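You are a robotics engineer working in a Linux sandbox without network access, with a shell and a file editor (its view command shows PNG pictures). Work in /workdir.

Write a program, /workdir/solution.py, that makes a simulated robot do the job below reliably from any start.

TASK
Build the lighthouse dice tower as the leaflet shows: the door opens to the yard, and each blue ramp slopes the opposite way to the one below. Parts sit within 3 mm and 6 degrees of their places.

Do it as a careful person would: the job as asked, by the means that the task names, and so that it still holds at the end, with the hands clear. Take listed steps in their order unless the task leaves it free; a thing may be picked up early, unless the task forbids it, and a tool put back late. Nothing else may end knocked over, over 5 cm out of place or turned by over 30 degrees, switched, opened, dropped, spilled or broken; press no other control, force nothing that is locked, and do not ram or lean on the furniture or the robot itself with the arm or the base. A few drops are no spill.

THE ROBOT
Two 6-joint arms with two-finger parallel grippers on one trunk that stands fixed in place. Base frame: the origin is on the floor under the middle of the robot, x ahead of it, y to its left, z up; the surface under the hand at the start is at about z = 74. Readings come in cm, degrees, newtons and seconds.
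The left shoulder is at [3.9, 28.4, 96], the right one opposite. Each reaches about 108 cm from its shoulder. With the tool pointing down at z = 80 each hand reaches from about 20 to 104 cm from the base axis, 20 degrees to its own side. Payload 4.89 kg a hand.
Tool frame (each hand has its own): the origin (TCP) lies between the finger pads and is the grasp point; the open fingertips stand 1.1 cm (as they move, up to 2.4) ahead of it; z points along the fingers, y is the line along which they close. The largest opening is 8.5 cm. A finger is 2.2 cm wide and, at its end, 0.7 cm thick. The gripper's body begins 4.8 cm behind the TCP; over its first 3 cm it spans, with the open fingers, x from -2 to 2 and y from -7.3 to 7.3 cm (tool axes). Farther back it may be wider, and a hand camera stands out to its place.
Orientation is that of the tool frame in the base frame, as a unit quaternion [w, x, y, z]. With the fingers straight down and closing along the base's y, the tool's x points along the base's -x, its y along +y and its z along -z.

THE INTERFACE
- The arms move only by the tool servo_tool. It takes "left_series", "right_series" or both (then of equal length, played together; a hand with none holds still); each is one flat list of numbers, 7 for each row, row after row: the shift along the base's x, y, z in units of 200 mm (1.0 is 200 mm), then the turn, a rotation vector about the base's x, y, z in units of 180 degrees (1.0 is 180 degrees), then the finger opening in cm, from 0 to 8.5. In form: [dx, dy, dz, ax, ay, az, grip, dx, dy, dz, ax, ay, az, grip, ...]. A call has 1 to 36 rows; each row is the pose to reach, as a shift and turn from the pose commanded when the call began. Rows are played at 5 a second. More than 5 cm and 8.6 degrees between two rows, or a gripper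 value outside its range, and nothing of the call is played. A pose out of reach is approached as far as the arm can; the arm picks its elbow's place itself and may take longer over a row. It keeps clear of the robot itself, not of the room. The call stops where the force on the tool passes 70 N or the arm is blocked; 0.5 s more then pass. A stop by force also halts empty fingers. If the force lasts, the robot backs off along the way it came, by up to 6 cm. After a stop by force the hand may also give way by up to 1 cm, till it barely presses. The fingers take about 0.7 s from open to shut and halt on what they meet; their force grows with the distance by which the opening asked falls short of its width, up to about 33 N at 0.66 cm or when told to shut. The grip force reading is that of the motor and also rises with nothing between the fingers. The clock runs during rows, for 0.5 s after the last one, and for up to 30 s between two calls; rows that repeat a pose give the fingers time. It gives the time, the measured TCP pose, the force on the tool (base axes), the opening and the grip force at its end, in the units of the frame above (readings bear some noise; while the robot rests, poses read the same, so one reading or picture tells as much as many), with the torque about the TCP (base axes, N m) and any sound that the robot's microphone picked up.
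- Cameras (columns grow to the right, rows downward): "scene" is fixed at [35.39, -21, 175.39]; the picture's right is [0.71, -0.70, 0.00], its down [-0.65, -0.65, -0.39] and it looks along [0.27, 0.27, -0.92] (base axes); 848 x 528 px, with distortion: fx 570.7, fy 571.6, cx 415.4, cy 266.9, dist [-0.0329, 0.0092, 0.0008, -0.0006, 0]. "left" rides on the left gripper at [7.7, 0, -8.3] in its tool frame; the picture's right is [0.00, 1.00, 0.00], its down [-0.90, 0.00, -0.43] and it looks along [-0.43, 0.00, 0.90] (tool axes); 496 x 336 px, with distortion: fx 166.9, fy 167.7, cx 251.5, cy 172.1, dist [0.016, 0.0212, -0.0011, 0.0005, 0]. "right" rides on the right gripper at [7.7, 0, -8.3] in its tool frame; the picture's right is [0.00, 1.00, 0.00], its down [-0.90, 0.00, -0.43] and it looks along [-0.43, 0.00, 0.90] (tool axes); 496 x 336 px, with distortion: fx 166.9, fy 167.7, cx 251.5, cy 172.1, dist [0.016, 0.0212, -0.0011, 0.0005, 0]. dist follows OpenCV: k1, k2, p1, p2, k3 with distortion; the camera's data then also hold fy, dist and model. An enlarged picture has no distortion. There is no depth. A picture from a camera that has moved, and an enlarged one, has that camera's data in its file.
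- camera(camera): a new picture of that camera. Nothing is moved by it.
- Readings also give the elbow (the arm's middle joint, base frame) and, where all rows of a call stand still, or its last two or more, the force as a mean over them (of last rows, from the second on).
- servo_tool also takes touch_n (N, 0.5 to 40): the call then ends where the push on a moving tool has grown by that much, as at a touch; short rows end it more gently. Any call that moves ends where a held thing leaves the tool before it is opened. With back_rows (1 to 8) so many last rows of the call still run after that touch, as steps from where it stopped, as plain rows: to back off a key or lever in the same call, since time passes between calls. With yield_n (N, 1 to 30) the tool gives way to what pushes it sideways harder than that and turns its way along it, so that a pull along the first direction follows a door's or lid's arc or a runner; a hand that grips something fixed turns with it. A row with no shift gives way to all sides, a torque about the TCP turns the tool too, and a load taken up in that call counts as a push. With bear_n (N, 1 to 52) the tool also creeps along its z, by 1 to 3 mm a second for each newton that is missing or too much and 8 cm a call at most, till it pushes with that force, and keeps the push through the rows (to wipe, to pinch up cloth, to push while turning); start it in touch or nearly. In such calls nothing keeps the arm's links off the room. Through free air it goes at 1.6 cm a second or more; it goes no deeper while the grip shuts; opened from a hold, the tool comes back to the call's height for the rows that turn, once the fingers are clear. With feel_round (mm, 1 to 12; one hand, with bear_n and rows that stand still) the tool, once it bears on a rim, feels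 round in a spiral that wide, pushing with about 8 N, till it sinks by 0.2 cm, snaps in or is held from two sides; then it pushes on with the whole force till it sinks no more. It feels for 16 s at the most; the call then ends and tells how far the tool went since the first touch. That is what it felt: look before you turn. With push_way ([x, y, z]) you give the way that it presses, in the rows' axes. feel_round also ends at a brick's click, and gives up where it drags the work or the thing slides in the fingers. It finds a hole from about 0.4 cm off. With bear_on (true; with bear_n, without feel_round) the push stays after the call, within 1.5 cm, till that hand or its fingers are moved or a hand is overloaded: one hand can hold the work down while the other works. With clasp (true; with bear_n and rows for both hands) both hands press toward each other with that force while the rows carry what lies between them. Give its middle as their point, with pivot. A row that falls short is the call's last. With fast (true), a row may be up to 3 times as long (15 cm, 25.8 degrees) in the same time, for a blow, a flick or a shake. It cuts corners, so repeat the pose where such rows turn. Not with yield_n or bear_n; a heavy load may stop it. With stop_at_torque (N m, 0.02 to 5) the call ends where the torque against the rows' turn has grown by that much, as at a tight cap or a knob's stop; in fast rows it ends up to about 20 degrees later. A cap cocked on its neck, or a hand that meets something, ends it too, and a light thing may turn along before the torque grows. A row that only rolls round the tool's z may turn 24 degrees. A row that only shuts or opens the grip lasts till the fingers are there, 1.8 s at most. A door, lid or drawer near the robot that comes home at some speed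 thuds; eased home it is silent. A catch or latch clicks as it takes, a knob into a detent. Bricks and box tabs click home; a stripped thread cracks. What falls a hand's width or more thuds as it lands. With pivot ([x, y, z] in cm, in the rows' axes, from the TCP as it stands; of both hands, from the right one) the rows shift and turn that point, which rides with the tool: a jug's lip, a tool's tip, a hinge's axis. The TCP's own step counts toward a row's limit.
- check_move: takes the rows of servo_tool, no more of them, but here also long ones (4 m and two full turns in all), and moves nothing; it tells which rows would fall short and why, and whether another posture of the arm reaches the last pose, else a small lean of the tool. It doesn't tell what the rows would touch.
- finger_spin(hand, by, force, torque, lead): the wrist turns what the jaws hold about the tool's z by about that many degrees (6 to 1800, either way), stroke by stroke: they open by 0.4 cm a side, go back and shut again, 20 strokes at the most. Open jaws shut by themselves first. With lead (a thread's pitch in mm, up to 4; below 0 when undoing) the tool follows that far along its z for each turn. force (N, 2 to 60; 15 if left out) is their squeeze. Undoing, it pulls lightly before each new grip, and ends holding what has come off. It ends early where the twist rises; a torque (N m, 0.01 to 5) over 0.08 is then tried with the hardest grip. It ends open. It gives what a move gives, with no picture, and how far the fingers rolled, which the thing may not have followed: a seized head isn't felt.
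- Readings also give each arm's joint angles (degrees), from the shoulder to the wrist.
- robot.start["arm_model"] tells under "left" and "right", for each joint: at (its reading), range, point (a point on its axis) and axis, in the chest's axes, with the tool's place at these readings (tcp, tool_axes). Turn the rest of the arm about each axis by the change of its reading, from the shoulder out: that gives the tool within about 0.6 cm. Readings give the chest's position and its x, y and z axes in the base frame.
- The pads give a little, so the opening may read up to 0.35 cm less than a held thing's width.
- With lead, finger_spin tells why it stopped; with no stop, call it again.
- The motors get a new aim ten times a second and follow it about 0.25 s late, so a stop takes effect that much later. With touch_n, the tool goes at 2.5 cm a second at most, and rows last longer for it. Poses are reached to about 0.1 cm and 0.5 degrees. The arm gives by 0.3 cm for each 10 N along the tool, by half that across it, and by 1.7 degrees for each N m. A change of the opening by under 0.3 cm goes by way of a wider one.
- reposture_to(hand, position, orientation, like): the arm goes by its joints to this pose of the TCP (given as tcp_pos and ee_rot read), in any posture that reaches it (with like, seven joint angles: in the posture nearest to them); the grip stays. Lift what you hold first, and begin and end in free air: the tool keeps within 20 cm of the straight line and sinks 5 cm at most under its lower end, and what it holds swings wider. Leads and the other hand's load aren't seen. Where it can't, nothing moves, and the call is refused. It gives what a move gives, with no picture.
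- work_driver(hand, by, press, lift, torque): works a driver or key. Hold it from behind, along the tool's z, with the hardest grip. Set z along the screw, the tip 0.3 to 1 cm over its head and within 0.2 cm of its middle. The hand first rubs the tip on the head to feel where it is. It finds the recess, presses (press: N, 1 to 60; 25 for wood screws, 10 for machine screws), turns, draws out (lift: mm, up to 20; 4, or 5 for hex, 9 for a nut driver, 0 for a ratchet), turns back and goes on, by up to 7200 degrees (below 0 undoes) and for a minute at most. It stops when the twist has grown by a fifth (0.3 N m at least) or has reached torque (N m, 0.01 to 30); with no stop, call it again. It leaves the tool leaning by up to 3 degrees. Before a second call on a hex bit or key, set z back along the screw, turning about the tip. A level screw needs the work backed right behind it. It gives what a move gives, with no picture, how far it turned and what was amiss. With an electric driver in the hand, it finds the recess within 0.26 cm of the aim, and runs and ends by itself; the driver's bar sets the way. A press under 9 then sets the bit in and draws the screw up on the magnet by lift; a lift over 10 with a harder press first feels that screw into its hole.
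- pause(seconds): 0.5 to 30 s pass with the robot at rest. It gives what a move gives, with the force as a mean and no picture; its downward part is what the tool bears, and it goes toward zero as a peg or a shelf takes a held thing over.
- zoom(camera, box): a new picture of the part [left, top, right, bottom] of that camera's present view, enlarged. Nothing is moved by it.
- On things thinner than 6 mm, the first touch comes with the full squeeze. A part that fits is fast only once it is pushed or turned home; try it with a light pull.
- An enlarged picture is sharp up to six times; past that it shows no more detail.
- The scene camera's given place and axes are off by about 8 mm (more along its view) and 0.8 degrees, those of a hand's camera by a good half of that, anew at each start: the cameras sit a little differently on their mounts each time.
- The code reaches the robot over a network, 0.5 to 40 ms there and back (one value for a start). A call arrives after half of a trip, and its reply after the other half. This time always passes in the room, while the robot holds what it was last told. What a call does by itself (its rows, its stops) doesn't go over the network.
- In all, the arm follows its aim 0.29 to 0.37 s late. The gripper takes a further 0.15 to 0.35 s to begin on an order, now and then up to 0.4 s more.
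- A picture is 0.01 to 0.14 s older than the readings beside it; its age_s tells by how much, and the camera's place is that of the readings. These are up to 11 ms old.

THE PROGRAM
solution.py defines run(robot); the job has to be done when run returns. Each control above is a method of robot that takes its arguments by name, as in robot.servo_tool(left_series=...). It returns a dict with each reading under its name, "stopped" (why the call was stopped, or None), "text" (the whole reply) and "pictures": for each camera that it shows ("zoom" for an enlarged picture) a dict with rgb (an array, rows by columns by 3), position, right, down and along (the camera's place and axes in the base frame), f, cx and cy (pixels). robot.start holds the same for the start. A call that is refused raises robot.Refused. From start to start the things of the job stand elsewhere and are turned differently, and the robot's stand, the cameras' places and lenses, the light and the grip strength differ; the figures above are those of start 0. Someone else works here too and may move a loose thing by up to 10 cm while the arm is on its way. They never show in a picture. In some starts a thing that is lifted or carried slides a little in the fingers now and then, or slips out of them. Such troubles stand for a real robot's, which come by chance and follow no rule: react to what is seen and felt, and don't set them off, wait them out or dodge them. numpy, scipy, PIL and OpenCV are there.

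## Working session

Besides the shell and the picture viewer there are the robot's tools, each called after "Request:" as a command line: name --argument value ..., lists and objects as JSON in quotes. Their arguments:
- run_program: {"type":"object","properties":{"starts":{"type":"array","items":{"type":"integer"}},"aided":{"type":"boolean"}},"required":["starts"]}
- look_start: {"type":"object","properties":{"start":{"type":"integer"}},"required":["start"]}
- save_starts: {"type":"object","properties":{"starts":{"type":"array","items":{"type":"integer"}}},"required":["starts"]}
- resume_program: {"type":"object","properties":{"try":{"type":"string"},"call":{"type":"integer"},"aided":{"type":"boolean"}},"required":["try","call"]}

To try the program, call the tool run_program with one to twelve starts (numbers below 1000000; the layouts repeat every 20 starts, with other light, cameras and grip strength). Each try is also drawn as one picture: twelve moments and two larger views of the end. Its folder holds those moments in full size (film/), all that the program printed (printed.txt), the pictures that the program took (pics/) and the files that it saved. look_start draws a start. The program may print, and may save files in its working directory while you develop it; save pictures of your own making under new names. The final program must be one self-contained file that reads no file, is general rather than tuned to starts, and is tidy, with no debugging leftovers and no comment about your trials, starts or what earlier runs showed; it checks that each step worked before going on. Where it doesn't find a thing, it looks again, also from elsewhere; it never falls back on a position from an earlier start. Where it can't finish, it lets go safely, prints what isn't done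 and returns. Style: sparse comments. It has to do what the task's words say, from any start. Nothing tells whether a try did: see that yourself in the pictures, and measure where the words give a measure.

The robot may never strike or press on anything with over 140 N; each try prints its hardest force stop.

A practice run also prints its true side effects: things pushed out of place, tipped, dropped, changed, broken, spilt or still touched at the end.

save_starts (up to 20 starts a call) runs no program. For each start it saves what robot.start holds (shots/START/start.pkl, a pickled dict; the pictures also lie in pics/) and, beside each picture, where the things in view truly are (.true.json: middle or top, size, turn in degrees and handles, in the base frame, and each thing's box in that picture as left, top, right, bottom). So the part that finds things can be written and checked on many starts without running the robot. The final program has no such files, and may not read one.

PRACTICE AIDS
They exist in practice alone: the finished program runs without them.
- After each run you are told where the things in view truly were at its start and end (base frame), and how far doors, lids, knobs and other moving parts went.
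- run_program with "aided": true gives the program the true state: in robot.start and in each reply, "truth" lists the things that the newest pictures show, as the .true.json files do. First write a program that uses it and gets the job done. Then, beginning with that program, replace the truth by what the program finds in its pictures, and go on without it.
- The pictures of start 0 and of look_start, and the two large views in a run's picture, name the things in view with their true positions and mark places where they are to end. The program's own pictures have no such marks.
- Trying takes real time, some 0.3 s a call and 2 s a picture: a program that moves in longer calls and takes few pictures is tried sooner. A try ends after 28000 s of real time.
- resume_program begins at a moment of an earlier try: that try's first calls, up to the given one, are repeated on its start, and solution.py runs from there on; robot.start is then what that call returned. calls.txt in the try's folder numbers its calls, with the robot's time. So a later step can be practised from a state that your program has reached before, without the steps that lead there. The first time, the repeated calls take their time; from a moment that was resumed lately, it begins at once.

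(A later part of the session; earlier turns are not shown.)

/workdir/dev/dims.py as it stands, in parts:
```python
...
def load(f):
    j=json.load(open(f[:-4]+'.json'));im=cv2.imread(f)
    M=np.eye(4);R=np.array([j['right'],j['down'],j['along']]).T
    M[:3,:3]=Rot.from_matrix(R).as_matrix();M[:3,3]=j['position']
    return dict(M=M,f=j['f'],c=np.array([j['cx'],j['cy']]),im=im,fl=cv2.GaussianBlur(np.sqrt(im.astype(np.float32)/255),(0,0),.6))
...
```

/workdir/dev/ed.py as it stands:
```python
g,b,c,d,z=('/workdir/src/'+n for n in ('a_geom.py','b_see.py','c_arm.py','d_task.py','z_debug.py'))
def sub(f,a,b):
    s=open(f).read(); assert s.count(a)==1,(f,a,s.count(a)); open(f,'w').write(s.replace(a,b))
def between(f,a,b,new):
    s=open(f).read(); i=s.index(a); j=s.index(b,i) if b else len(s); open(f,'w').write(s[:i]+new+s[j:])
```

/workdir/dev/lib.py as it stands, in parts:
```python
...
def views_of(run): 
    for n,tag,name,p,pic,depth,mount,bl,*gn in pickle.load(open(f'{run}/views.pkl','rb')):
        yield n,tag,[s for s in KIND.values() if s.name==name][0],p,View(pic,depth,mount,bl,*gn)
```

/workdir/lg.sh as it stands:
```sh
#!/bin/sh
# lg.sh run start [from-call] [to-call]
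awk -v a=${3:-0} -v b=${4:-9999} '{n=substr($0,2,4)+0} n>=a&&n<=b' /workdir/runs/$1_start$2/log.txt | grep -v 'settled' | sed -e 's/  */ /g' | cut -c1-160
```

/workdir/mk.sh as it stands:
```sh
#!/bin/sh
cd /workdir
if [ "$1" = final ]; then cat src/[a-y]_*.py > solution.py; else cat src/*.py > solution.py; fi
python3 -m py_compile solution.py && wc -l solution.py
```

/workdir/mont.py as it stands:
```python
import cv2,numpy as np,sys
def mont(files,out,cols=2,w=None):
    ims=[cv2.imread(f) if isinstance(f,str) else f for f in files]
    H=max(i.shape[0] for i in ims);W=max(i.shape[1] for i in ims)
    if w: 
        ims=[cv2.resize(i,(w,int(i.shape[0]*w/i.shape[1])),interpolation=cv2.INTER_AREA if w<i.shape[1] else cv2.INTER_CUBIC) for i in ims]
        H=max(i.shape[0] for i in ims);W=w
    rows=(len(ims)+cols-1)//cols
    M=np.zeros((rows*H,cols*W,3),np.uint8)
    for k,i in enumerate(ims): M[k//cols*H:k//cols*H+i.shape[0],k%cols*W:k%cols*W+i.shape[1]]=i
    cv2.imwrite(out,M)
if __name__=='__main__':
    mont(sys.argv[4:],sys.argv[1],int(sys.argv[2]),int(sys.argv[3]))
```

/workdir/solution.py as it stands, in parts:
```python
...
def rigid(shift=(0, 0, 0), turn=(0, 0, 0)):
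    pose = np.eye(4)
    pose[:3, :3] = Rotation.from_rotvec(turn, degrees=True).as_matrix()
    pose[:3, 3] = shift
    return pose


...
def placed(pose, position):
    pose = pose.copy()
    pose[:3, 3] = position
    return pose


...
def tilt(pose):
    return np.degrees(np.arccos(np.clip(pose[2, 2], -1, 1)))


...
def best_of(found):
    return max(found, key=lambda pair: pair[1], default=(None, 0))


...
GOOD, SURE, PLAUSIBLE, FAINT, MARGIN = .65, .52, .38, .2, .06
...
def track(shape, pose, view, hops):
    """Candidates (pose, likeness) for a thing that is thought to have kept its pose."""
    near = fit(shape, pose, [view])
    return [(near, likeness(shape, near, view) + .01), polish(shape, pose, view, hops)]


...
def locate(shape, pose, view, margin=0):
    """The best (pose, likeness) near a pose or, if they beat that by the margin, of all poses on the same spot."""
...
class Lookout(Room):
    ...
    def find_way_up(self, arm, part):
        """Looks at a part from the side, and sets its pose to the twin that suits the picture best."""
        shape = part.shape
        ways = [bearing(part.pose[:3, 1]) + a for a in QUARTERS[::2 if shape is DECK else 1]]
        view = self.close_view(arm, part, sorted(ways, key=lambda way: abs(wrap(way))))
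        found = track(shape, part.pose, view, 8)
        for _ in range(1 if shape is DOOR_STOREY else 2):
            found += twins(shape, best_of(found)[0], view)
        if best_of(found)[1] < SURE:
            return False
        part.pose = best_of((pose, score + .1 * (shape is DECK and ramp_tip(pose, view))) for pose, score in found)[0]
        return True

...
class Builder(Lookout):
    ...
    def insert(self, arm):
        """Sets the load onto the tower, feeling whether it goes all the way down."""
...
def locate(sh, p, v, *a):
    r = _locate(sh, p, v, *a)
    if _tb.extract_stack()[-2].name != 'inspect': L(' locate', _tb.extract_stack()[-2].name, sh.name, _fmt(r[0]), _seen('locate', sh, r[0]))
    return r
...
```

View /workdir/runs/018_start226/film.png

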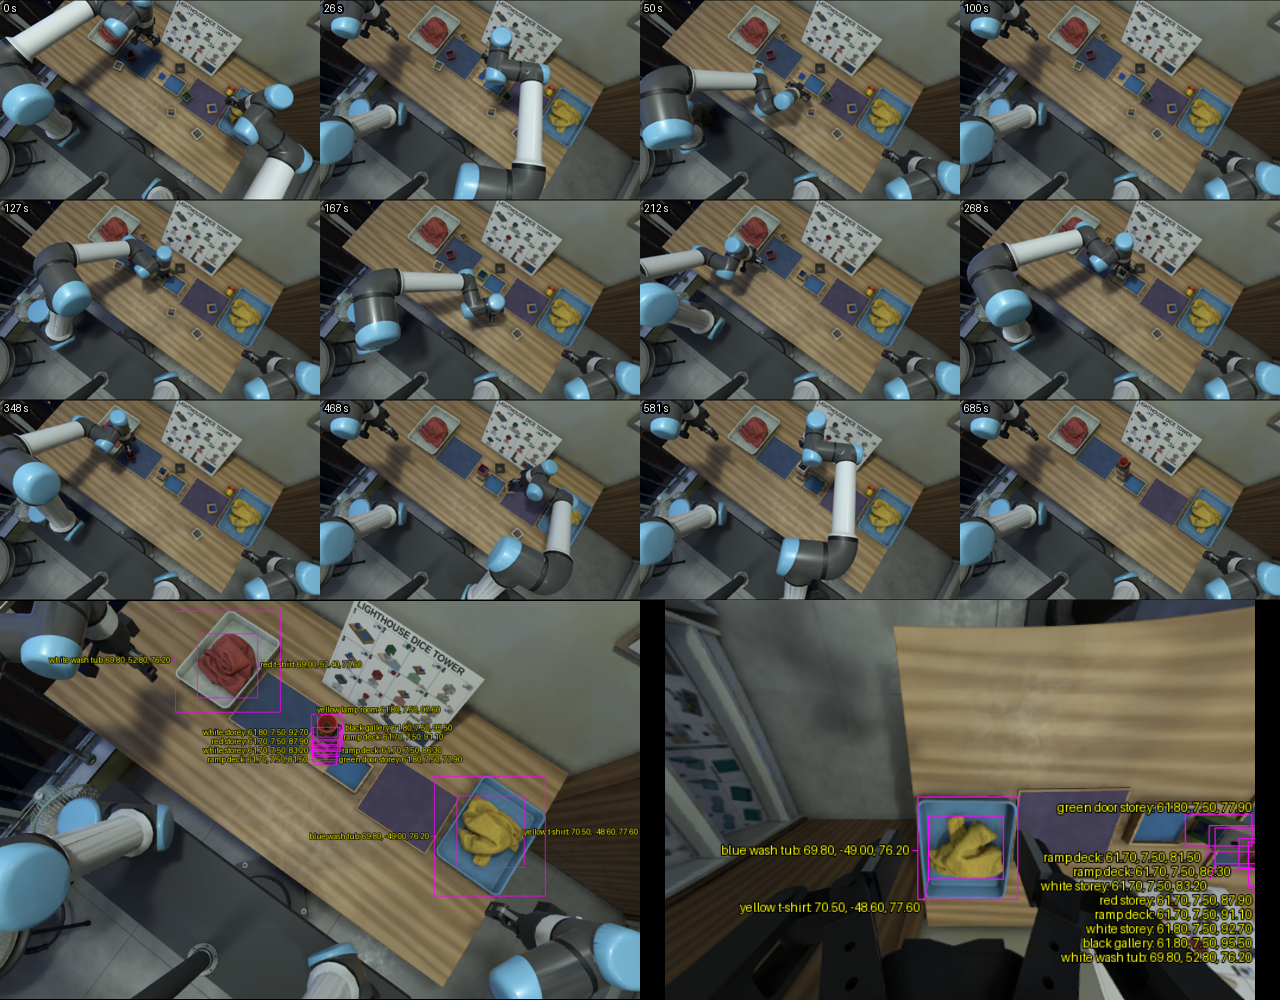

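```bash
cd /workdir && ./lg.sh 018 230 43 66 | cut -c1-170; ls runs/018_start230/o0[4-6]*; python3 mont.py /tmp/m.png 3 520 runs/018_start230/o046_wayup.jpg runs/018_start230/o052_locate.jpg runs/018_start230/o05[3-6]_*.jpg
```

```text
[ 43 61.4 11] calibrated [61.81 7.6 73.94] yaw -90.0 tilt 0.0 [(array([0.01, 0.16, 0.65]), array([-0.06, -0.29, 0.08])), (array([ 0.49, -0.14, 0.32]), array([ 0
[ 43 61.4 13] tubs ['[69.68 52.31 74.71] yaw -0.5 tilt 0.0', '[ 69.97 -48.2 74.21] yaw -0.1 tilt 0.0']
[ 43 61.4 30] stock white storey [ 60.71 -24.51 74.87] yaw 63.9 tilt 0.4
[ 43 61.4 30] stock lamp room [ 47.27 -11.39 73.95] yaw -2.7 tilt 0.3
[ 43 61.4 30] stock red storey [59.91 18.37 74.62] yaw 5.7 tilt 1.0
[ 43 61.4 30] stock white storey [58.73 30.7 74.56] yaw 46.0 tilt 2.2
[ 43 61.4 30] stock ramp deck [76.75 -2.29 74.06] yaw -2.0 tilt 0.3
[ 43 61.4 30] stock green door storey [ 52.61 -33.59 75.19] yaw 153.2 tilt 28.1
[ 43 61.4 30] stock ramp deck [ 82.59 -28.25 73.97] yaw 65.3 tilt 0.6
[ 43 61.4 30] stock black gallery [73.05 32.14 74.67] yaw 81.2 tilt 0.5
[ 43 61.4 30] stock ramp deck [43.44 26.47 74.09] yaw -13.7 tilt 3.4
[ 46 88.7 32] wayup True green door storey [ 52.02 -33.16 77.9 ] yaw 169.4 tilt 129.1 [0.49, 0.4, 0.44, 0.49, 0.5, 0.5, 0.47] like 0.54 
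[ 46 88.7 37] CHOSE green door storey [ 52.02 -33.16 77.9 ] yaw 169.4 tilt 129.1 right 5.2 -120 33 [43.5 0. 76.53] yaw 180.0 tilt 90.0
[ 52 105.7 47] locate track_down green door storey [ 51.39 -32.68 74.47] yaw -115.4 tilt 9.3 like 0.72 
[ 52 105.7 47] tracked green door storey [ 51.39 -32.68 74.47] yaw -115.4 tilt 9.3
[ 52 105.7 47] around [ 53.86 -33.78 76.33] None
[ 52 105.7 48] inspect False [ 52.02 -33.16 77.9 ] yaw 169.4 tilt 129.1 like 0.18 
[ 54 112.8 49] wayup True green door storey [ 51.45 -32.71 74.45] yaw -115.5 tilt 9.8 [0.73, 0.82, 0.67, 0.72, 0.67, 0.71, 0.63] like 0.82 
[ 56 118.0 50] door [ 51.4 -32.64 74.51] yaw -115.5 tilt 9.9 0.73 like 0.82 
[ 56 118.0 53] CHOSE green door storey [ 51.4 -32.64 74.51] yaw -115.5 tilt 9.9 right 5.2 0 2 False
[ 58 125.3 57] inspect True [ 51.45 -32.69 74.52] yaw -115.3 tilt 9.9 like 0.78 
[ 64 139.3 57] inhand [-0.006, 0.117, 1.929] [ 0.02 0.09 -4.43] yaw -89.6 tilt 0.6 5.21 like 0.81 
[ 66 144.1 58] tower [61.8 7.63 73.97] yaw -89.9 tilt 0.0 moved [-0.01 0.03 0.03] like 0.78 
runs/018_start230/o046_wayup.jpg
runs/018_start230/o052_around.jpg
runs/018_start230/o052_inspect.jpg
runs/018_start230/o052_locate.jpg
runs/018_start230/o054_wayup.jpg
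runs/018_start230/o056_door.jpg
runs/018_start230/o058_inspect.jpg
runs/018_start230/o064_hand.jpg
runs/018_start230/o066_tower.jpg
runs/018_start230/o067_hand.jpg
```

View /tmp/m.png

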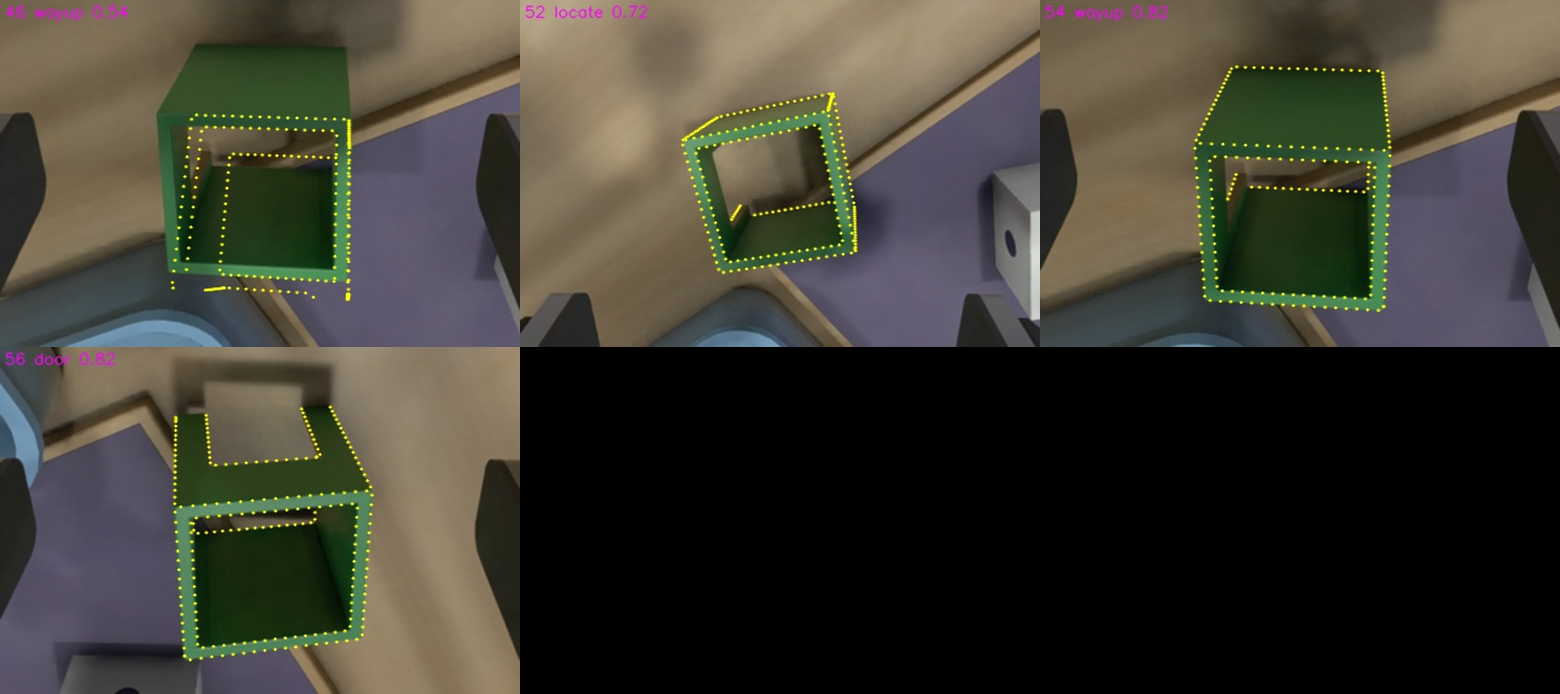

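```bash
cd /workdir && python3 - <<'E'
import sys; sys.path.insert(0,'/workdir/dev')
from ed import *
sub(d,"""        found = track(shape, part.pose, view, 8)
        for _ in range(1 if""","""        found = track(shape, part.pose, view, 8)
        if best_of(found)[1] < GOOD:
            found.append(locate(shape, part.pose, view))
        for _ in range(1 if""")
E
./mk.sh final; python3 - <<'E'
import ast,collections
src=open('/workdir/solution.py').read(); t=ast.parse(src)
loads=collections.Counter(); 
for n in ast.walk(t):
    if isinstance(n,ast.Name) and isinstance(n.ctx,ast.Load): loads[n.id]+=1
    if isinstance(n,ast.Attribute) and isinstance(n.ctx,ast.Load): loads[n.attr]+=1
for n in ast.walk(t):
    if isinstance(n,(ast.FunctionDef,ast.ClassDef)) and not loads[n.name] and not n.name.startswith('__'): print('unused def',n.name)
    if isinstance(n,(ast.Import,ast.ImportFrom)):
        for a in n.names:
            if not loads[a.asname or a.name]: print('unused import',a.name)
    if isinstance(n,ast.Attribute) and isinstance(n.ctx,ast.Store) and not loads[n.attr]: print('unused attr',n.attr,n.lineno)
    if isinstance(n,ast.FunctionDef):
        L={m.id for m in ast.walk(n) if isinstance(m,ast.Name) and isinstance(m.ctx,ast.Load)}
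        for m in ast.walk(n):
            if isinstance(m,ast.Name) and isinstance(m.ctx,ast.Store) and m.id not in L and m.id!='_': print('unused local',n.name,m.id)
        for a in n.args.args:
            if a.arg not in L and a.arg!='self': print('unused arg',n.name,a.arg)
for n in t.body:
    if isinstance(n,ast.Assign):
        for m in ast.walk(n):
            if isinstance(m,ast.Name) and isinstance(m.ctx,ast.Store) and not loads[m.id]: print('unused global',m.id)
print(max(map(len,src.split('\n'))))
E
grep -n '#' solution.py; grep -n 'print\|open(' solution.py; cd dev; export OMP_NUM_THREADS=1 OPENBLAS_NUM_THREADS=1; python3 - <<'E'
from lib import *
for n,tag,sh,p,v in views_of('/workdir/runs/018_start230'):
    if n==46:
        q=rigid((52.61,-33.59,75.19),(0,0,0))@p@inv(placed(p,(0,0,0))) if 0 else p
        r=locate(sh,q,v); print(r[1],tilt(r[0]),r[0][:3,3]); break
E
```

```text
1556 solution.py
unused def run
119
18:# ---------------------------------------------------------------- geometry
83:# ---------------------------------------------------------------- shapes
281:# The leaflet's steps, each with its turn on the yard: local +x is the way a door opens or a ramp descends.
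287:# Turns that leave these parts looking much the same.
311:# ---------------------------------------------------------------- pictures
680:# ---------------------------------------------------------------- arms
853:# ---------------------------------------------------------------- planning
858:# Width of the part, the level that the fingertips reach on it, leans of the tool, and cost.
888:    sides = on_its_side(shape, {DECK: 70, LAMP: 79}.get(shape, 90))  # a deck left leaning tips over the right way up
1049:# ---------------------------------------------------------------- the job
1552:            print(f'Not done: {fault}. Still to be set on:', ', '.join(shape.name for shape, _ in self.steps_left))
0.8240376384739772 9.920360044015704 [ 51.44966186 -32.68093887  74.47525276]
```

Request:
run_program --starts '[5100,5223,5345,5469,5571,5692,5714,5838,5902,6010,6126,6247]'

```text
start 5100: the program ran to its end; ended at 576 s after 359 calls; force stops 0; side effects: none; picture: runs/019_start5100/film.png
truly, at the start (base frame, cm): green door storey middle [79.4, 14.4, 76.5], turned 92.0 degrees; ramp deck middle [50.9, -2.0, 75.6], turned -101.0 degrees; white storey middle [79.4, -0.2, 76.0], turned -97.0 degrees; ramp deck middle [49.6, -20.9, 75.6], turned -50.0 degrees; red storey middle [66.3, 38.9, 76.9], turned -153.0 degrees; ramp deck middle [67.0, -27.2, 76.5], turned -79.0 degrees; white storey middle [56.5, -11.3, 76.6], turned 21.0 degrees; black gallery middle [79.2, 26.6, 76.2], turned 141.0 degrees; yellow lamp room middle [84.7, -25.5, 76.3], turned -80.0 degrees; blue parts board middle [69.3, 33.0, 74.4], turned -90.0 degrees; dice yard middle [66.8, 7.0, 75.9], turned -90.0 degrees; purple parts board middle [69.3, -19.0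, 74.4], turned -90.0 degrees; yellow t-shirt middle [75.6, -43.4, 77.6]; red t-shirt middle [74.0, 57.4, 77.6]; lighthouse leaflet middle [96.2, 1.5, 87.3], turned -87.0 degrees; blue wash tub middle [74.8, -43.8, 76.2], turned 90.0 degrees
truly, at the end (base frame, cm): green door storey middle [66.8, 12.5, 77.9], turned -90.0 degrees; ramp deck middle [66.8, 12.5, 81.5], turned 89.0 degrees; white storey middle [66.8, 12.6, 83.2], turned -91.0 degrees; ramp deck middle [66.8, 12.5, 86.3], turned -91.0 degrees; red storey middle [66.8, 12.5, 87.9], turned 179.0 degrees; ramp deck middle [66.7, 12.5, 91.1], turned 89.0 degrees; white storey middle [66.8, 12.4, 92.7], turned 90.0 degrees; black gallery middle [66.8, 12.5, 95.5], turned 179.0 degrees; yellow lamp room middle [66.8, 12.4, 97.6], turned -51.0 degrees; red t-shirt middle [74.0, 57.4, 77.6]

start 5223: the program ran to its end; ended at 458 s after 280 calls; force stops 0; side effects: none; picture: runs/019_start5223/film.png
truly, at the start (base frame, cm): green door storey middle [53.0, 9.1, 76.5], turned 162.0 degrees; ramp deck middle [52.9, -6.3, 75.6], turned 12.0 degrees; white storey middle [76.8, 34.9, 76.9], turned 125.0 degrees; ramp deck middle [50.3, -22.5, 75.6], turned 42.0 degrees; red storey middle [59.9, 28.6, 76.9], turned 73.0 degrees; ramp deck middle [62.3, -31.1, 76.5], turned -35.0 degrees; white storey middle [83.4, -24.8, 76.5], turned 13.0 degrees; black gallery middle [70.1, 23.9, 76.2], turned 105.0 degrees; yellow lamp room middle [80.1, 6.8, 76.6], turned -130.0 degrees; blue parts board middle [66.8, 27.4, 74.4], turned -88.0 degrees; red t-shirt middle [74.0, 52.4, 77.6]; white wash tub middle [74.8, 52.8, 76.2], turned 90.0 degrees; purple parts board middle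 [69.4, -23.4, 74.4], turned -93.0 degrees; yellow t-shirt middle [75.6, -48.4, 77.6]; dice yard middle [66.8, 2.0, 75.9], turned -90.0 degrees; blue wash tub middle [74.8, -48.8, 76.2], turned 90.0 degrees
truly, at the end (base frame, cm): green door storey middle [66.8, 7.4, 77.9], turned -90.0 degrees; ramp deck middle [66.7, 7.4, 81.5], turned 90.0 degrees; white storey middle [66.7, 7.5, 83.2], turned 90.0 degrees; ramp deck middle [66.7, 7.5, 86.3], turned -90.0 degrees; red storey middle [66.7, 7.5, 87.9], turned 90.0 degrees; ramp deck middle [66.7, 7.5, 91.1], turned 90.0 degrees; white storey middle [66.7, 7.5, 92.7], turned 0.0 degrees; black gallery middle [66.6, 7.5, 95.5], turned 90.0 degrees; yellow lamp room middle [66.7, 7.5, 97.6], turned -49.0 degrees; red t-shirt middle [74.0, 52.4, 77.6]; yellow t-shirt middle [75.6, -48.4, 77.6]

start 5345: the program ran to its end; ended at 510 s after 296 calls; force stops 0; side effects: none; picture: runs/019_start5345/film.png
truly, at the start (base frame, cm): green door storey middle [43.7, 6.3, 76.5], turned 113.0 degrees; ramp deck middle [43.2, 24.0, 75.6], turned -12.0 degrees; white storey middle [60.9, 47.1, 76.9], turned 88.0 degrees; ramp deck middle [47.0, -13.8, 76.5], turned 153.0 degrees; red storey middle [57.3, 37.5, 76.9], turned -105.0 degrees; ramp deck middle [67.1, -19.6, 76.5], turned 136.0 degrees; white storey middle [56.8, -12.8, 76.9], turned 149.0 degrees; black gallery middle [69.3, 36.1, 76.2], turned 65.0 degrees; yellow lamp room middle [69.0, 6.1, 76.6], turned 175.0 degrees; purple parts board middle [56.3, -13.8, 74.4], turned -90.0 degrees; blue parts board middle [59.3, 38.0, 74.4], turned -90.0 degrees; dice yard middle [56.8, 12.0, 75.9], turned -90.0 degrees; yellow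 t-shirt middle [65.6, -38.4, 77.6]; red t-shirt middle [64.0, 62.4, 77.6]; blue wash tub middle [64.8, -38.8, 76.2], turned 90.0 degrees; white wash tub middle [64.8, 62.8, 76.2], turned 90.0 degrees
truly, at the end (base frame, cm): green door storey middle [56.8, 17.5, 77.9], turned -90.0 degrees; ramp deck middle [56.8, 17.5, 81.5], turned 90.0 degrees; white storey middle [56.9, 17.5, 83.2], turned 0.0 degrees; ramp deck middle [56.8, 17.6, 86.3], turned -90.0 degrees; red storey middle [56.8, 17.6, 87.9], turned -89.0 degrees; ramp deck middle [56.8, 17.5, 91.1], turned 91.0 degrees; white storey middle [56.8, 17.5, 92.7], turned -179.0 degrees; black gallery middle [56.8, 17.5, 95.5], turned 91.0 degrees; yellow lamp room middle [56.8, 17.5, 97.6], turned 175.0 degrees; red t-shirt middle [64.0, 62.4, 77.6]; blue parts board middle [59.3, 38.0, 74.4], turned -90.0 degrees; yellow t-shirt middle [65.6, -38.4, 77.6]; blue wash tub middle [64.8, -38.8, 76.2], turned 90.0 degrees; white wash tub middle [64.8, 62.8, 76.2], turned 90.0 degrees

start 5469: the program ran to its end; ended at 472 s after 282 calls; force stops 0; side effects: none; picture: runs/019_start5469/film.png
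truly, at the start (base frame, cm): green door storey middle [67.7, -2.5, 76.5], turned -66.0 degrees; ramp deck middle [68.6, 9.2, 75.6], turned -32.0 degrees; white storey middle [66.3, 20.0, 76.9], turned -169.0 degrees; ramp deck middle [43.7, -23.1, 75.6], turned 131.0 degrees; red storey middle [45.7, 24.4, 76.5], turned 128.0 degrees; ramp deck middle [67.9, -31.2, 76.5], turned 153.0 degrees; white storey middle [57.3, -16.0, 76.9], turned -132.0 degrees; black gallery middle [73.5, 29.6, 75.5], turned 137.0 degrees; yellow lamp room middle [68.0, -18.6, 77.5], turned -26.0 degrees; blue parts board middle [59.3, 28.0, 74.4], turned -90.0 degrees; purple parts board middle [59.3, -24.0, 74.4], turned -90.0 degrees; dice yard middle [56.8, 2.0, 75.9], turned -90.0 degrees; red t-shirt middle [64.0, 52.4, 77.6]; white wash tub middle [64.8, 52.8, 76.2], turned 90.0 degrees; yellow t-shirt middle [65.6, -48.4, 77.6]; blue wash tub middle [64.8, -48.8, 76.2], turned 90.0 degrees
truly, at the end (base frame, cm): green door storey middle [56.8, 7.5, 77.9], turned -90.0 degrees; ramp deck middle [56.8, 7.5, 81.5], turned 90.0 degrees; white storey middle [56.8, 7.5, 83.2], turned 179.0 degrees; ramp deck middle [56.8, 7.5, 86.3], turned -91.0 degrees; red storey middle [56.7, 7.5, 87.9], turned 89.0 degrees; ramp deck middle [56.8, 7.5, 91.1], turned 89.0 degrees; white storey middle [56.8, 7.5, 92.7], turned -90.0 degrees; black gallery middle [56.8, 7.5, 95.5], turned 180.0 degrees; yellow lamp room middle [56.8, 7.6, 97.6], turned -1.0 degrees; red t-shirt middle [64.0, 52.4, 77.6]; yellow t-shirt middle [65.6, -48.4, 77.6]; blue wash tub middle [64.8, -48.8, 76.2], turned 90.0 degrees; white wash tub middle [64.8, 52.8, 76.2], turned 90.0 degrees; blue parts board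 middle [59.3, 28.0, 74.4], turned -90.0 degrees

start 5571: the program ran to its end; ended at 506 s after 283 calls; force stops 0; side effects: none; picture: runs/019_start5571/film.png
truly, at the start (base frame, cm): green door storey middle [66.0, -25.1, 77.4], turned -144.0 degrees; ramp deck middle [62.7, 26.9, 76.5], turned 114.0 degrees; white storey middle [79.9, 39.1, 76.7], turned -120.0 degrees; ramp deck middle [50.8, -11.8, 75.6], turned -49.0 degrees; red storey middle [78.3, 26.5, 76.9], turned 84.0 degrees; ramp deck middle [90.2, -22.3, 75.6], turned 112.0 degrees; white storey middle [55.4, -29.6, 76.4], turned -7.0 degrees; black gallery middle [77.8, 17.1, 75.8], turned -96.0 degrees; yellow lamp room middle [77.9, -2.5, 76.6], turned -16.0 degrees; dice yard middle [66.8, 7.0, 75.9], turned -90.0 degrees; blue parts board middle [68.1, 31.8, 74.4], turned -89.0 degrees; purple parts board middle [69.3, -19.0, 74.4], turned -90.0 degrees; yellow t-shirt middle [75.6, -43.4, 77.6]
truly, at the end (base frame, cm): green door storey middle [66.8, 12.5, 77.9], turned -90.0 degrees; ramp deck middle [66.8, 12.6, 81.5], turned 90.0 degrees; white storey middle [66.8, 12.5, 83.2], turned -90.0 degrees; ramp deck middle [66.7, 12.5, 86.3], turned -90.0 degrees; red storey middle [66.7, 12.5, 87.9], turned 90.0 degrees; ramp deck middle [66.7, 12.5, 91.1], turned 90.0 degrees; white storey middle [66.7, 12.5, 92.7], turned 0.0 degrees; black gallery middle [66.7, 12.5, 95.5], turned 0.0 degrees; yellow lamp room middle [66.8, 12.6, 97.6], turned -16.0 degrees; red t-shirt middle [74.0, 57.4, 77.6]

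start 5692: the program ran to its end; ended at 476 s after 277 calls; force stops 0; side effects: none; picture: runs/019_start5692/film.png
truly, at the start (base frame, cm): green door storey middle [74.1, -34.4, 77.0], turned 136.0 degrees; ramp deck middle [67.7, -6.5, 75.6], turned -17.0 degrees; white storey middle [56.4, 22.4, 76.9], turned -52.0 degrees; ramp deck middle [46.3, -2.3, 75.6], turned -95.0 degrees; red storey middle [33.5, 10.1, 76.0], turned 103.0 degrees; ramp deck middle [65.9, -38.4, 76.5], turned -91.0 degrees; white storey middle [33.9, -32.7, 76.0], turned 77.0 degrees; black gallery middle [69.1, 14.9, 76.2], turned 166.0 degrees; yellow lamp room middle [41.7, -12.3, 76.6], turned 178.0 degrees; blue parts board middle [59.3, 18.0, 74.4], turned -90.0 degrees; purple parts board middle [60.5, -33.3, 74.4], turned -91.0 degrees; dice yard middle [56.8, -8.0, 75.9], turned -90.0 degrees; red t-shirt middle [64.0, 42.4, 77.6]; white wash tub middle [64.8, 42.8, 76.2], turned 90.0 degrees; yellow t-shirt middle [65.6, -58.4, 77.6]; lighthouse leaflet middle [85.2, -5.8, 87.3], turned -93.0 degrees
truly, at the end (base frame, cm): green door storey middle [56.8, -2.5, 77.9], turned -91.0 degrees; ramp deck middle [56.7, -2.5, 86.3], turned -91.0 degrees; white storey middle [56.8, -2.6, 83.2], turned -91.0 degrees; ramp deck middle [56.8, -2.5, 81.5], turned 89.0 degrees; red storey middle [56.8, -2.5, 87.9], turned 89.0 degrees; ramp deck middle [56.8, -2.5, 91.1], turned 89.0 degrees; white storey middle [56.8, -2.5, 92.7], turned 180.0 degrees; black gallery middle [56.7, -2.5, 95.5], turned 179.0 degrees; yellow lamp room middle [56.7, -2.5, 97.6], turned 176.0 degrees; red t-shirt middle [64.0, 42.4, 77.6]; yellow t-shirt middle [65.6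, -58.4, 77.6]; white wash tub middle [64.8, 42.8, 76.2], turned 90.0 degrees; blue wash tub middle [64.8, -58.8, 76.2], turned 90.0 degrees; purple parts board middle [60.5, -33.3, 74.4], turned -91.0 degrees

start 5714: the program ran to its end; ended at 459 s after 278 calls; force stops 0; side effects: none; picture: runs/019_start5714/film.png
truly, at the start (base frame, cm): green door storey middle [45.3, -11.5, 77.0], turned 137.0 degrees; ramp deck middle [69.4, 1.0, 75.6], turned 159.0 degrees; white storey middle [71.3, 37.2, 76.7], turned 92.0 degrees; ramp deck middle [67.3, -9.5, 76.5], turned 93.0 degrees; red storey middle [62.6, 37.3, 76.9], turned -173.0 degrees; ramp deck middle [68.0, -27.3, 76.5], turned 6.0 degrees; white storey middle [40.7, -25.3, 76.0], turned -100.0 degrees; black gallery middle [62.0, 22.9, 76.2], turned 95.0 degrees; yellow lamp room middle [63.7, -18.2, 77.5], turned 19.0 degrees; purple parts board middle [59.3, -19.0, 74.4], turned -90.0 degrees; dice yard middle [56.8, 7.0, 75.9], turned -90.0 degrees; blue parts board middle [59.3, 33.0, 74.4], turned -90.0 degrees; red t-shirt middle [64.0, 57.4, 77.6]; yellow t-shirt middle [65.6, -43.4, 77.6]; blue wash tub middle [64.8, -43.8, 76.2], turned 90.0 degrees; white wash tub middle [64.8, 57.8, 76.2], turned 90.0 degrees
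truly, at the end (base frame, cm): green door storey middle [56.8, 12.5, 77.9], turned -90.0 degrees; ramp deck middle [56.7, 12.5, 81.5], turned 90.0 degrees; white storey middle [56.7, 12.5, 83.2], turned 90.0 degrees; ramp deck middle [56.6, 12.5, 86.3], turned -90.0 degrees; red storey middle [56.7, 12.5, 87.9], turned 180.0 degrees; ramp deck middle [56.7, 12.5, 91.1], turned 90.0 degrees; white storey middle [56.7, 12.5, 92.7], turned -90.0 degrees; black gallery middle [56.7, 12.6, 95.5], turned 90.0 degrees; yellow lamp room middle [56.7, 12.5, 97.6], turned 42.0 degrees; red t-shirt middle [64.0, 57.4, 77.6]; yellow t-shirt middle [65.6, -43.4, 77.6]; blue wash tub middle [64.8, -43.8, 76.2], turned 90.0 degrees; white wash tub middle [64.8, 57.8, 76.2], turned 90.0 degrees; blue parts board middle [59.3, 33.0, 74.4], turned -90.0 degrees

start 5838: the program ran to its end; ended at 535 s after 317 calls; force stops 0; side effects: none; picture: runs/019_start5838/film.png
truly, at the start (base frame, cm): green door storey middle [50.5, 17.1, 77.4], turned -162.0 degrees; ramp deck middle [46.9, 9.2, 75.6], turned -178.0 degrees; white storey middle [39.3, 27.0, 76.0], turned 68.0 degrees; ramp deck middle [41.2, -21.7, 75.6], turned -106.0 degrees; red storey middle [54.6, 33.8, 76.9], turned 118.0 degrees; ramp deck middle [53.5, -14.0, 76.5], turned 147.0 degrees; white storey middle [54.9, -24.7, 76.9], turned 126.0 degrees; black gallery middle [61.9, 22.9, 76.2], turned -113.0 degrees; yellow lamp room middle [70.2, 10.6, 76.6], turned 4.0 degrees; blue parts board middle [59.3, 28.0, 74.4], turned -90.0 degrees; dice yard middle [56.8, 2.0, 75.9], turned -90.0 degrees; purple parts board middle [59.3, -24.0, 74.4], turned -90.0 degrees; red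 t-shirt middle [64.0, 52.4, 77.6]; white wash tub middle [64.8, 52.8, 76.2], turned 90.0 degrees; lighthouse leaflet middle [85.8, -11.9, 87.3], turned -90.0 degrees
truly, at the end (base frame, cm): green door storey middle [56.8, 7.5, 77.9], turned -90.0 degrees; ramp deck middle [56.8, 7.5, 81.5], turned 91.0 degrees; white storey middle [56.8, 7.6, 83.2], turned 1.0 degrees; ramp deck middle [56.8, 7.5, 91.1], turned 91.0 degrees; red storey middle [56.8, 7.5, 87.9], turned 91.0 degrees; ramp deck middle [56.8, 7.6, 86.3], turned -89.0 degrees; white storey middle [56.8, 7.5, 92.7], turned -178.0 degrees; black gallery middle [56.9, 7.5, 95.5], turned -88.0 degrees; yellow lamp room middle [56.8, 7.5, 97.6], turned 8.0 degrees; red t-shirt middle [64.0, 52.4, 77.6]; yellow t-shirt middle [65.6, -48.4, 77.6]; white wash tub middle [64.8, 52.8, 76.2], turned 90.0 degrees; blue wash tub middle [64.8, -48.8, 76.2], turned 90.0 degrees; blue parts board middle [59.3, 28.0, 74.4], turned -90.0 degrees

start 5902: the program ran to its end; ended at 569 s after 346 calls; force stops 0; side effects: none; picture: runs/019_start5902/film.png
truly, at the start (base frame, cm): green door storey middle [53.5, -7.8, 77.4], turned -105.0 degrees; ramp deck middle [51.1, 41.0, 76.5], turned 67.0 degrees; white storey middle [50.4, 25.6, 76.9], turned 180.0 degrees; ramp deck middle [46.1, -24.1, 76.1], turned -165.0 degrees; red storey middle [62.6, 29.9, 76.9], turned -168.0 degrees; ramp deck middle [43.3, 1.9, 75.6], turned 108.0 degrees; white storey middle [54.8, -18.0, 76.9], turned 174.0 degrees; black gallery middle [68.5, 5.7, 75.3], turned 2.0 degrees; yellow lamp room middle [84.0, -24.0, 76.6], turned -165.0 degrees; yellow t-shirt middle [65.6, -43.4, 77.6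]; blue parts board middle [59.3, 33.0, 74.4], turned -90.0 degrees; lighthouse leaflet middle [84.7, 11.0, 87.3], turned -89.0 degrees; purple parts board middle [59.3, -19.0, 74.4], turned -90.0 degrees; blue wash tub middle [64.8, -43.8, 76.2], turned 90.0 degrees; dice yard middle [56.8, 7.0, 75.9], turned -90.0 degrees; red t-shirt middle [64.0, 57.4, 77.6]
truly, at the end (base frame, cm): green door storey middle [56.7, 12.5, 77.9], turned -90.0 degrees; ramp deck middle [56.6, 12.6, 91.1], turned 90.0 degrees; white storey middle [56.7, 12.5, 83.2], turned -180.0 degrees; ramp deck middle [56.6, 12.6, 86.3], turned -90.0 degrees; red storey middle [56.6, 12.6, 87.9], turned -180.0 degrees; ramp deck middle [56.7, 12.5, 81.5], turned 90.0 degrees; white storey middle [56.7, 12.6, 92.7], turned -180.0 degrees; black gallery middle [56.7, 12.5, 95.5], turned -89.0 degrees; yellow lamp room middle [56.7, 12.5, 97.6], turned -127.0 degrees; red t-shirt middle [64.0, 57.4, 77.6]; yellow t-shirt middle [65.6, -43.4, 77.6]; blue wash tub middle [64.8, -43.8, 76.2], turned 90.0 degrees; white wash tub middle [64.8, 57.8, 76.2], turned 90.0 degrees; blue parts board middle [60.6, 32.3, 74.4], turned -91.0 degrees

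start 6010: the program ran to its end; ended at 493 s after 297 calls; force stops 0; side effects: none; picture: runs/019_start6010/film.png
truly, at the start (base frame, cm): green door storey middle [51.0, -32.8, 77.0], turned -115.0 degrees; ramp deck middle [43.4, 26.4, 75.6], turned -14.0 degrees; white storey middle [58.4, 30.6, 76.9], turned -43.0 degrees; ramp deck middle [82.7, -28.4, 75.6], turned 65.0 degrees; red storey middle [59.7, 18.3, 76.9], turned 96.0 degrees; ramp deck middle [76.8, -2.3, 75.6], turned -2.0 degrees; white storey middle [60.7, -24.6, 76.9], turned -116.0 degrees; black gallery middle [72.9, 32.0, 76.2], turned 81.0 degrees; yellow lamp room middle [47.3, -11.5, 76.6], turned -93.0 degrees; blue parts board middle [64.3, 28.0, 74.4], turned -90.0 degrees; dice yard middle [61.8, 2.0, 75.9], turned -90.0 degrees; purple parts board middle [64.3, -24.0, 74.4], turned -90.0 degrees; red t-shirt middle [69.0, 52.4, 77.6]; yellow t-shirt middle [70.6, -48.4, 77.6]; white wash tub middle [69.8, 52.8, 76.2], turned 90.0 degrees; blue wash tub middle [69.8, -48.8, 76.2], turned 90.0 degrees
truly, at the end (base frame, cm): green door storey middle [61.8, 7.5, 77.9], turned -90.0 degrees; ramp deck middle [61.7, 7.5, 86.3], turned -90.0 degrees; white storey middle [61.7, 7.5, 83.2], turned -90.0 degrees; ramp deck middle [61.7, 7.5, 91.1], turned 90.0 degrees; red storey middle [61.7, 7.5, 87.9], turned 180.0 degrees; ramp deck middle [61.7, 7.5, 81.5], turned 90.0 degrees; white storey middle [61.8, 7.6, 92.7], turned -90.0 degrees; black gallery middle [61.8, 7.5, 95.5], turned 90.0 degrees; yellow lamp room middle [61.7, 7.5, 97.6], turned -89.0 degrees; red t-shirt middle [69.0, 52.4, 77.6]; yellow t-shirt middle [70.6, -48.4, 77.6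]; white wash tub middle [69.8, 52.8, 76.2], turned 90.0 degrees; blue wash tub middle [69.8, -48.8, 76.2], turned 90.0 degrees

start 6126: the program ran to its end; ended at 502 s after 304 calls; force stops 0; side effects: none; picture: runs/019_start6126/film.png
truly, at the start (base frame, cm): green door storey middle [59.3, -12.6, 77.4], turned 168.0 degrees; ramp deck middle [77.9, 34.1, 76.1], turned -22.0 degrees; white storey middle [51.4, 34.6, 76.5], turned 9.0 degrees; ramp deck middle [46.3, -10.3, 75.6], turned 27.0 degrees; red storey middle [61.5, 32.7, 76.9], turned 143.0 degrees; ramp deck middle [62.8, -29.7, 76.5], turned 131.0 degrees; white storey middle [44.3, -30.4, 76.0], turned 164.0 degrees; black gallery middle [73.4, 1.4, 75.3], turned -143.0 degrees; yellow lamp room middle [78.7, -33.2, 76.3], turned 93.0 degrees; purple parts board middle [64.3, -24.0, 74.4], turned -90.0 degrees; blue parts board middle [64.3, 28.0, 74.4], turned -90.0 degrees; dice yard middle [61.8, 2.0, 75.9], turned -90.0 degrees; red t-shirt middle [69.0, 52.4, 77.6]; white wash tub middle [69.8, 52.8, 76.2], turned 90.0 degrees; yellow t-shirt middle [70.6, -48.4, 77.6]; blue wash tub middle [69.8, -48.8, 76.2], turned 90.0 degrees
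truly, at the end (base frame, cm): green door storey middle [61.8, 7.5, 77.9], turned -90.0 degrees; ramp deck middle [61.8, 7.5, 86.3], turned -90.0 degrees; white storey middle [61.7, 7.5, 83.2], turned 0.0 degrees; ramp deck middle [61.8, 7.5, 81.5], turned 90.0 degrees; red storey middle [61.7, 7.5, 87.9], turned -180.0 degrees; ramp deck middle [61.7, 7.5, 91.1], turned 90.0 degrees; white storey middle [61.7, 7.5, 92.7], turned -180.0 degrees; black gallery middle [61.8, 7.5, 95.5], turned -180.0 degrees; yellow lamp room middle [61.8, 7.4, 97.6], turned 140.0 degrees; red t-shirt middle [69.0, 52.4, 77.6]; yellow t-shirt middle [70.6, -48.4, 77.6]; blue wash tub middle [69.8, -48.8, 76.2], turned 90.0 degrees; white wash tub middle [69.8, 52.8, 76.2], turned 90.0 degrees

start 6247: the program ran to its end; ended at 491 s after 286 calls; force stops 0; side effects: none; picture: runs/019_start6247/film.png
truly, at the start (base frame, cm): green door storey middle [60.9, -6.4, 77.4], turned 178.0 degrees; ramp deck middle [44.7, 40.5, 75.6], turned 78.0 degrees; white storey middle [50.9, 11.8, 76.0], turned -171.0 degrees; ramp deck middle [55.5, -15.9, 76.1], turned -112.0 degrees; red storey middle [77.6, 15.1, 76.0], turned 171.0 degrees; ramp deck middle [78.1, -20.5, 76.5], turned -12.0 degrees; white storey middle [67.6, -17.3, 76.9], turned 158.0 degrees; black gallery middle [69.1, 39.3, 76.2], turned 141.0 degrees; yellow lamp room middle [76.4, -3.1, 77.5], turned -143.0 degrees; blue parts board middle [68.3, 37.0, 74.4], turned -91.0 degrees; dice yard middle [66.8, 12.0, 75.9], turned -90.0 degrees; purple parts board middle [69.3, -14.0, 74.4], turned -90.0 degrees; lighthouse leaflet middle [94.7, 12.1, 87.3], turned -91.0 degrees; yellow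 t-shirt middle [75.6, -38.4, 77.6]; red t-shirt middle [74.0, 62.4, 77.6]; blue wash tub middle [74.8, -38.8, 76.2], turned 90.0 degrees
truly, at the end (base frame, cm): green door storey middle [66.8, 17.5, 77.9], turned -90.0 degrees; ramp deck middle [66.8, 17.5, 81.5], turned 90.0 degrees; white storey middle [66.8, 17.5, 83.2], turned 180.0 degrees; ramp deck middle [66.8, 17.5, 86.3], turned -90.0 degrees; red storey middle [66.8, 17.5, 87.9], turned -90.0 degrees; ramp deck middle [66.8, 17.5, 91.1], turned 90.0 degrees; white storey middle [66.8, 17.6, 92.7], turned -180.0 degrees; black gallery middle [66.8, 17.6, 95.5], turned 90.0 degrees; yellow lamp room middle [66.8, 17.5, 97.6], turned -100.0 degrees; blue parts board middle [68.3, 37.0, 74.4], turned -91.0 degrees
```

```bash
cd /workdir; ls runs/019_start5902; head -c 900 runs/019_start5902/calls.txt; echo; for r in runs/019_start*; do echo $r $(grep -ciE 'left the tool' $r/calls.txt) $(grep -ci thud $r/calls.txt) $(wc -c < $r/printed.txt); done; ls runs/019_start5902/film
```

```text
calls.txt
film
film.png
pics
printed.txt
solution.py
1 1.9 s servo_tool
2 3.0 s servo_tool
3 5.3 s servo_tool
4 7.5 s servo_tool
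5 7.5 s zoom
6 9.3 s servo_tool
7 9.3 s zoom
8 9.4 s zoom
9 11.3 s servo_tool
10 11.3 s zoom
11 11.4 s zoom
12 14.2 s servo_tool
13 16.5 s servo_tool
14 16.6 s zoom
15 18.4 s servo_tool
16 18.4 s zoom
17 18.6 s zoom
18 20.4 s servo_tool
19 20.4 s zoom
20 20.5 s zoom
21 26.9 s servo_tool
22 26.9 s zoom
23 28.6 s servo_tool
24 28.6 s zoom
25 30.8 s servo_tool
26 30.8 s zoom
27 34.8 s servo_tool
28 34.8 s zoom
29 40.0 s servo_tool
30 40.9 s servo_tool
31 40.9 s zoom
32 45.3 s servo_tool
33 48.3 s servo_tool
34 48.3 s zoom
35 50.2 s servo_tool
36 50.2 s zoom
37 52.4 s servo_tool
38 52.4 s zoom
39 56.3 s servo_tool
40 56.3 s zoom
41 61.4 s servo_tool
42 62.3 s servo_tool
43 62.3 s zoom
44 79.9 s servo_tool
45 83.3 s servo_tool
46 83.3 s zoom
47 88.1 s servo_tool
48 88.2 s zoom
49 92.5 s servo_tool
50 92.5 s zoom
51 94
runs/019_start5100 0 0 0
runs/019_start5223 0 0 0
runs/019_start5345 0 0 0
runs/019_start5469 0 0 0
runs/019_start5571 0 0 0
runs/019_start5692 0 0 0
runs/019_start5714 0 0 0
runs/019_start5838 0 0 0
runs/019_start5902 0 0 0
runs/019_start6010 0 0 0
runs/019_start6126 0 0 0
runs/019_start6247 0 0 0
00_0s.png
01_27s.png
02_52s.png
03_94s.png
04_121s.png
05_164s.png
06_194s.png
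07_244s.png
08_306s.png
09_382s.png
10_475s.png
11_569s.png
```

View /workdir/runs/019_start5902/film.png

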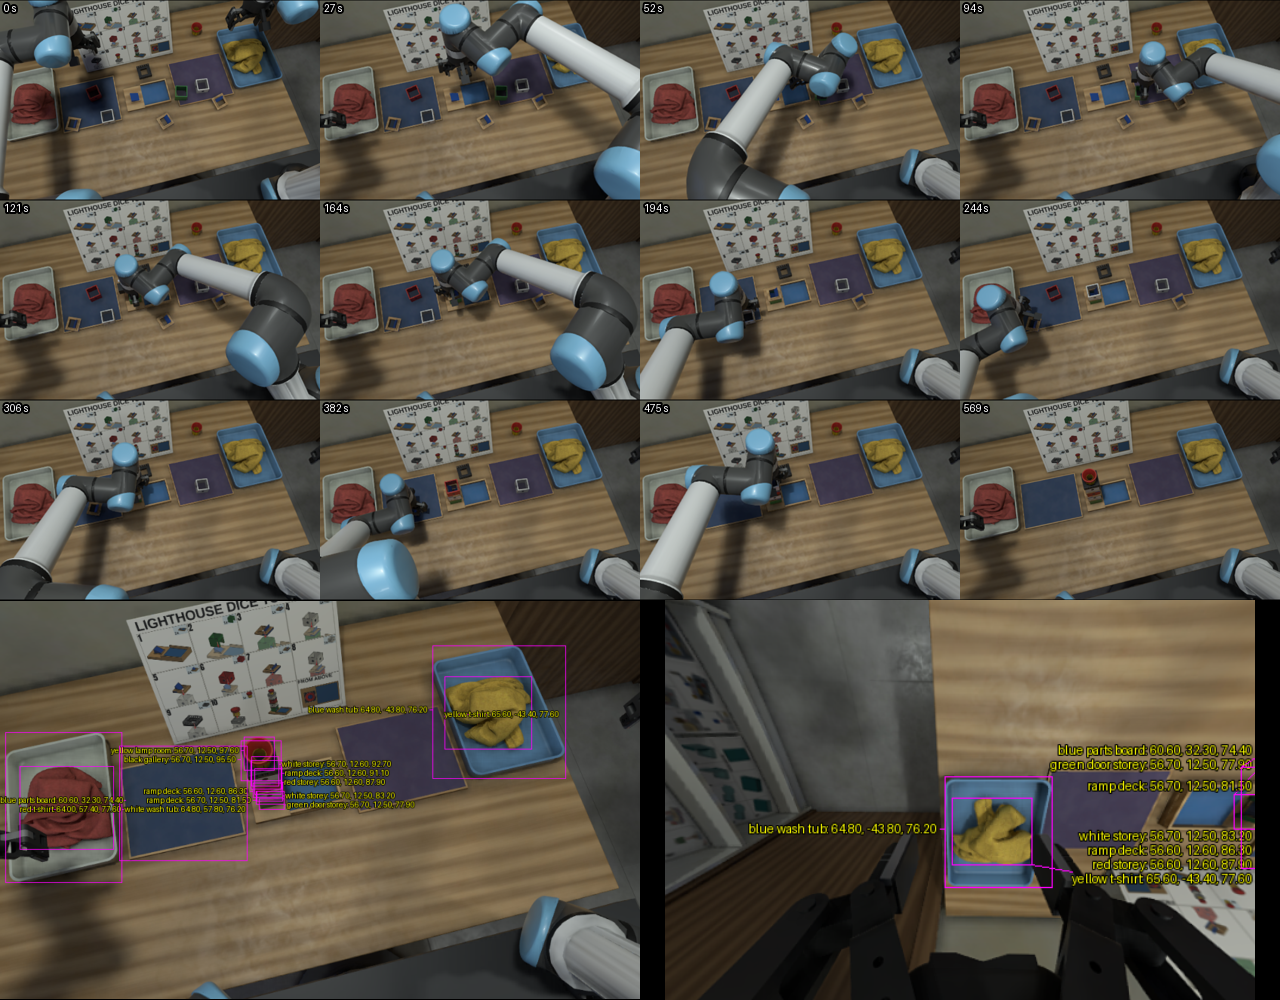

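```bash
cd /workdir && ls runs/019_start5902/pics | head -8; cat runs/019_start5902/pics/$(ls runs/019_start5902/pics | grep zoom.json | head -1); echo; python3 - <<'E'
import glob,json,os
from PIL import Image
import numpy as np
for r in sorted(glob.glob('/workdir/runs/019_start*')):
    out=[]
    for f in sorted(glob.glob(r+'/pics/*zoom*.json')):
        j=json.load(open(f)); n=int(os.path.basename(f).split('_')[0]); w,h=Image.open(f[:-5]+'.png').size
        out.append((n,round(h/j['f'],2),round(j['position'][2])))
    print(r[-4:],len(out),[o for o in out[20:] if o[1]>.84 and o[2]>104 ])
E
```

```text
000_left.json
000_left.png
000_right.json
000_right.png
000_scene.json
000_scene.png
006_zoom.json
006_zoom.png
{"position": [34.28, 23.08, 120.3], "right": [-0.0021, 1.0, 0.0002], "down": [0.9026, 0.0018, 0.4305], "along": [0.4305, 0.0011, -0.9026], "f": 359.4, "cx": 249.2, "cy": 249.3, "age_s": 0.122}
5100 91 []
5223 80 [(259, 0.85, 106), (286, 0.87, 107), (289, 0.86, 106)]
5345 85 [(224, 1.1, 109)]
5469 80 []
5571 84 [(160, 1.11, 109)]
5692 81 []
5714 79 [(272, 0.88, 107), (275, 0.88, 106)]
5838 86 [(154, 1.12, 109), (319, 0.86, 107), (322, 0.85, 106)]
5902 93 [(246, 1.09, 109), (346, 0.85, 107), (349, 0.86, 106)]
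6010 83 []
6126 85 []
6247 83 [(60, 1.12, 110)]
```

```bash
cd /workdir && cat > dev/ev.py <<'E'
import glob,json,os,sys,cv2,numpy as np
from PIL import Image
rows=[]
for r in sorted(glob.glob(f'/workdir/runs/{sys.argv[1]}_start*')):
    fs=sorted(glob.glob(r+'/pics/*zoom*.json'))
    for i,f in enumerate(fs):
        j=json.load(open(f)); w,h=Image.open(f[:-5]+'.png').size
        if i>=20 and 1.0<h/j['f']<1.3 and j['position'][2]>104:
            row=[]
            for g in fs[i-4:i+3]:
                im=cv2.resize(cv2.imread(g[:-5]+'.png'),(270,200)); cv2.putText(im,r.split('start')[1]+' '+os.path.basename(g)[:3],(3,14),0,.5,(0,255,255),1,cv2.LINE_AA); row.append(im)
            rows.append(np.hstack(row))
cv2.imwrite('/tmp/m.png',np.vstack(rows))
E
python3 dev/ev.py 019
```

```text
(no output)
```

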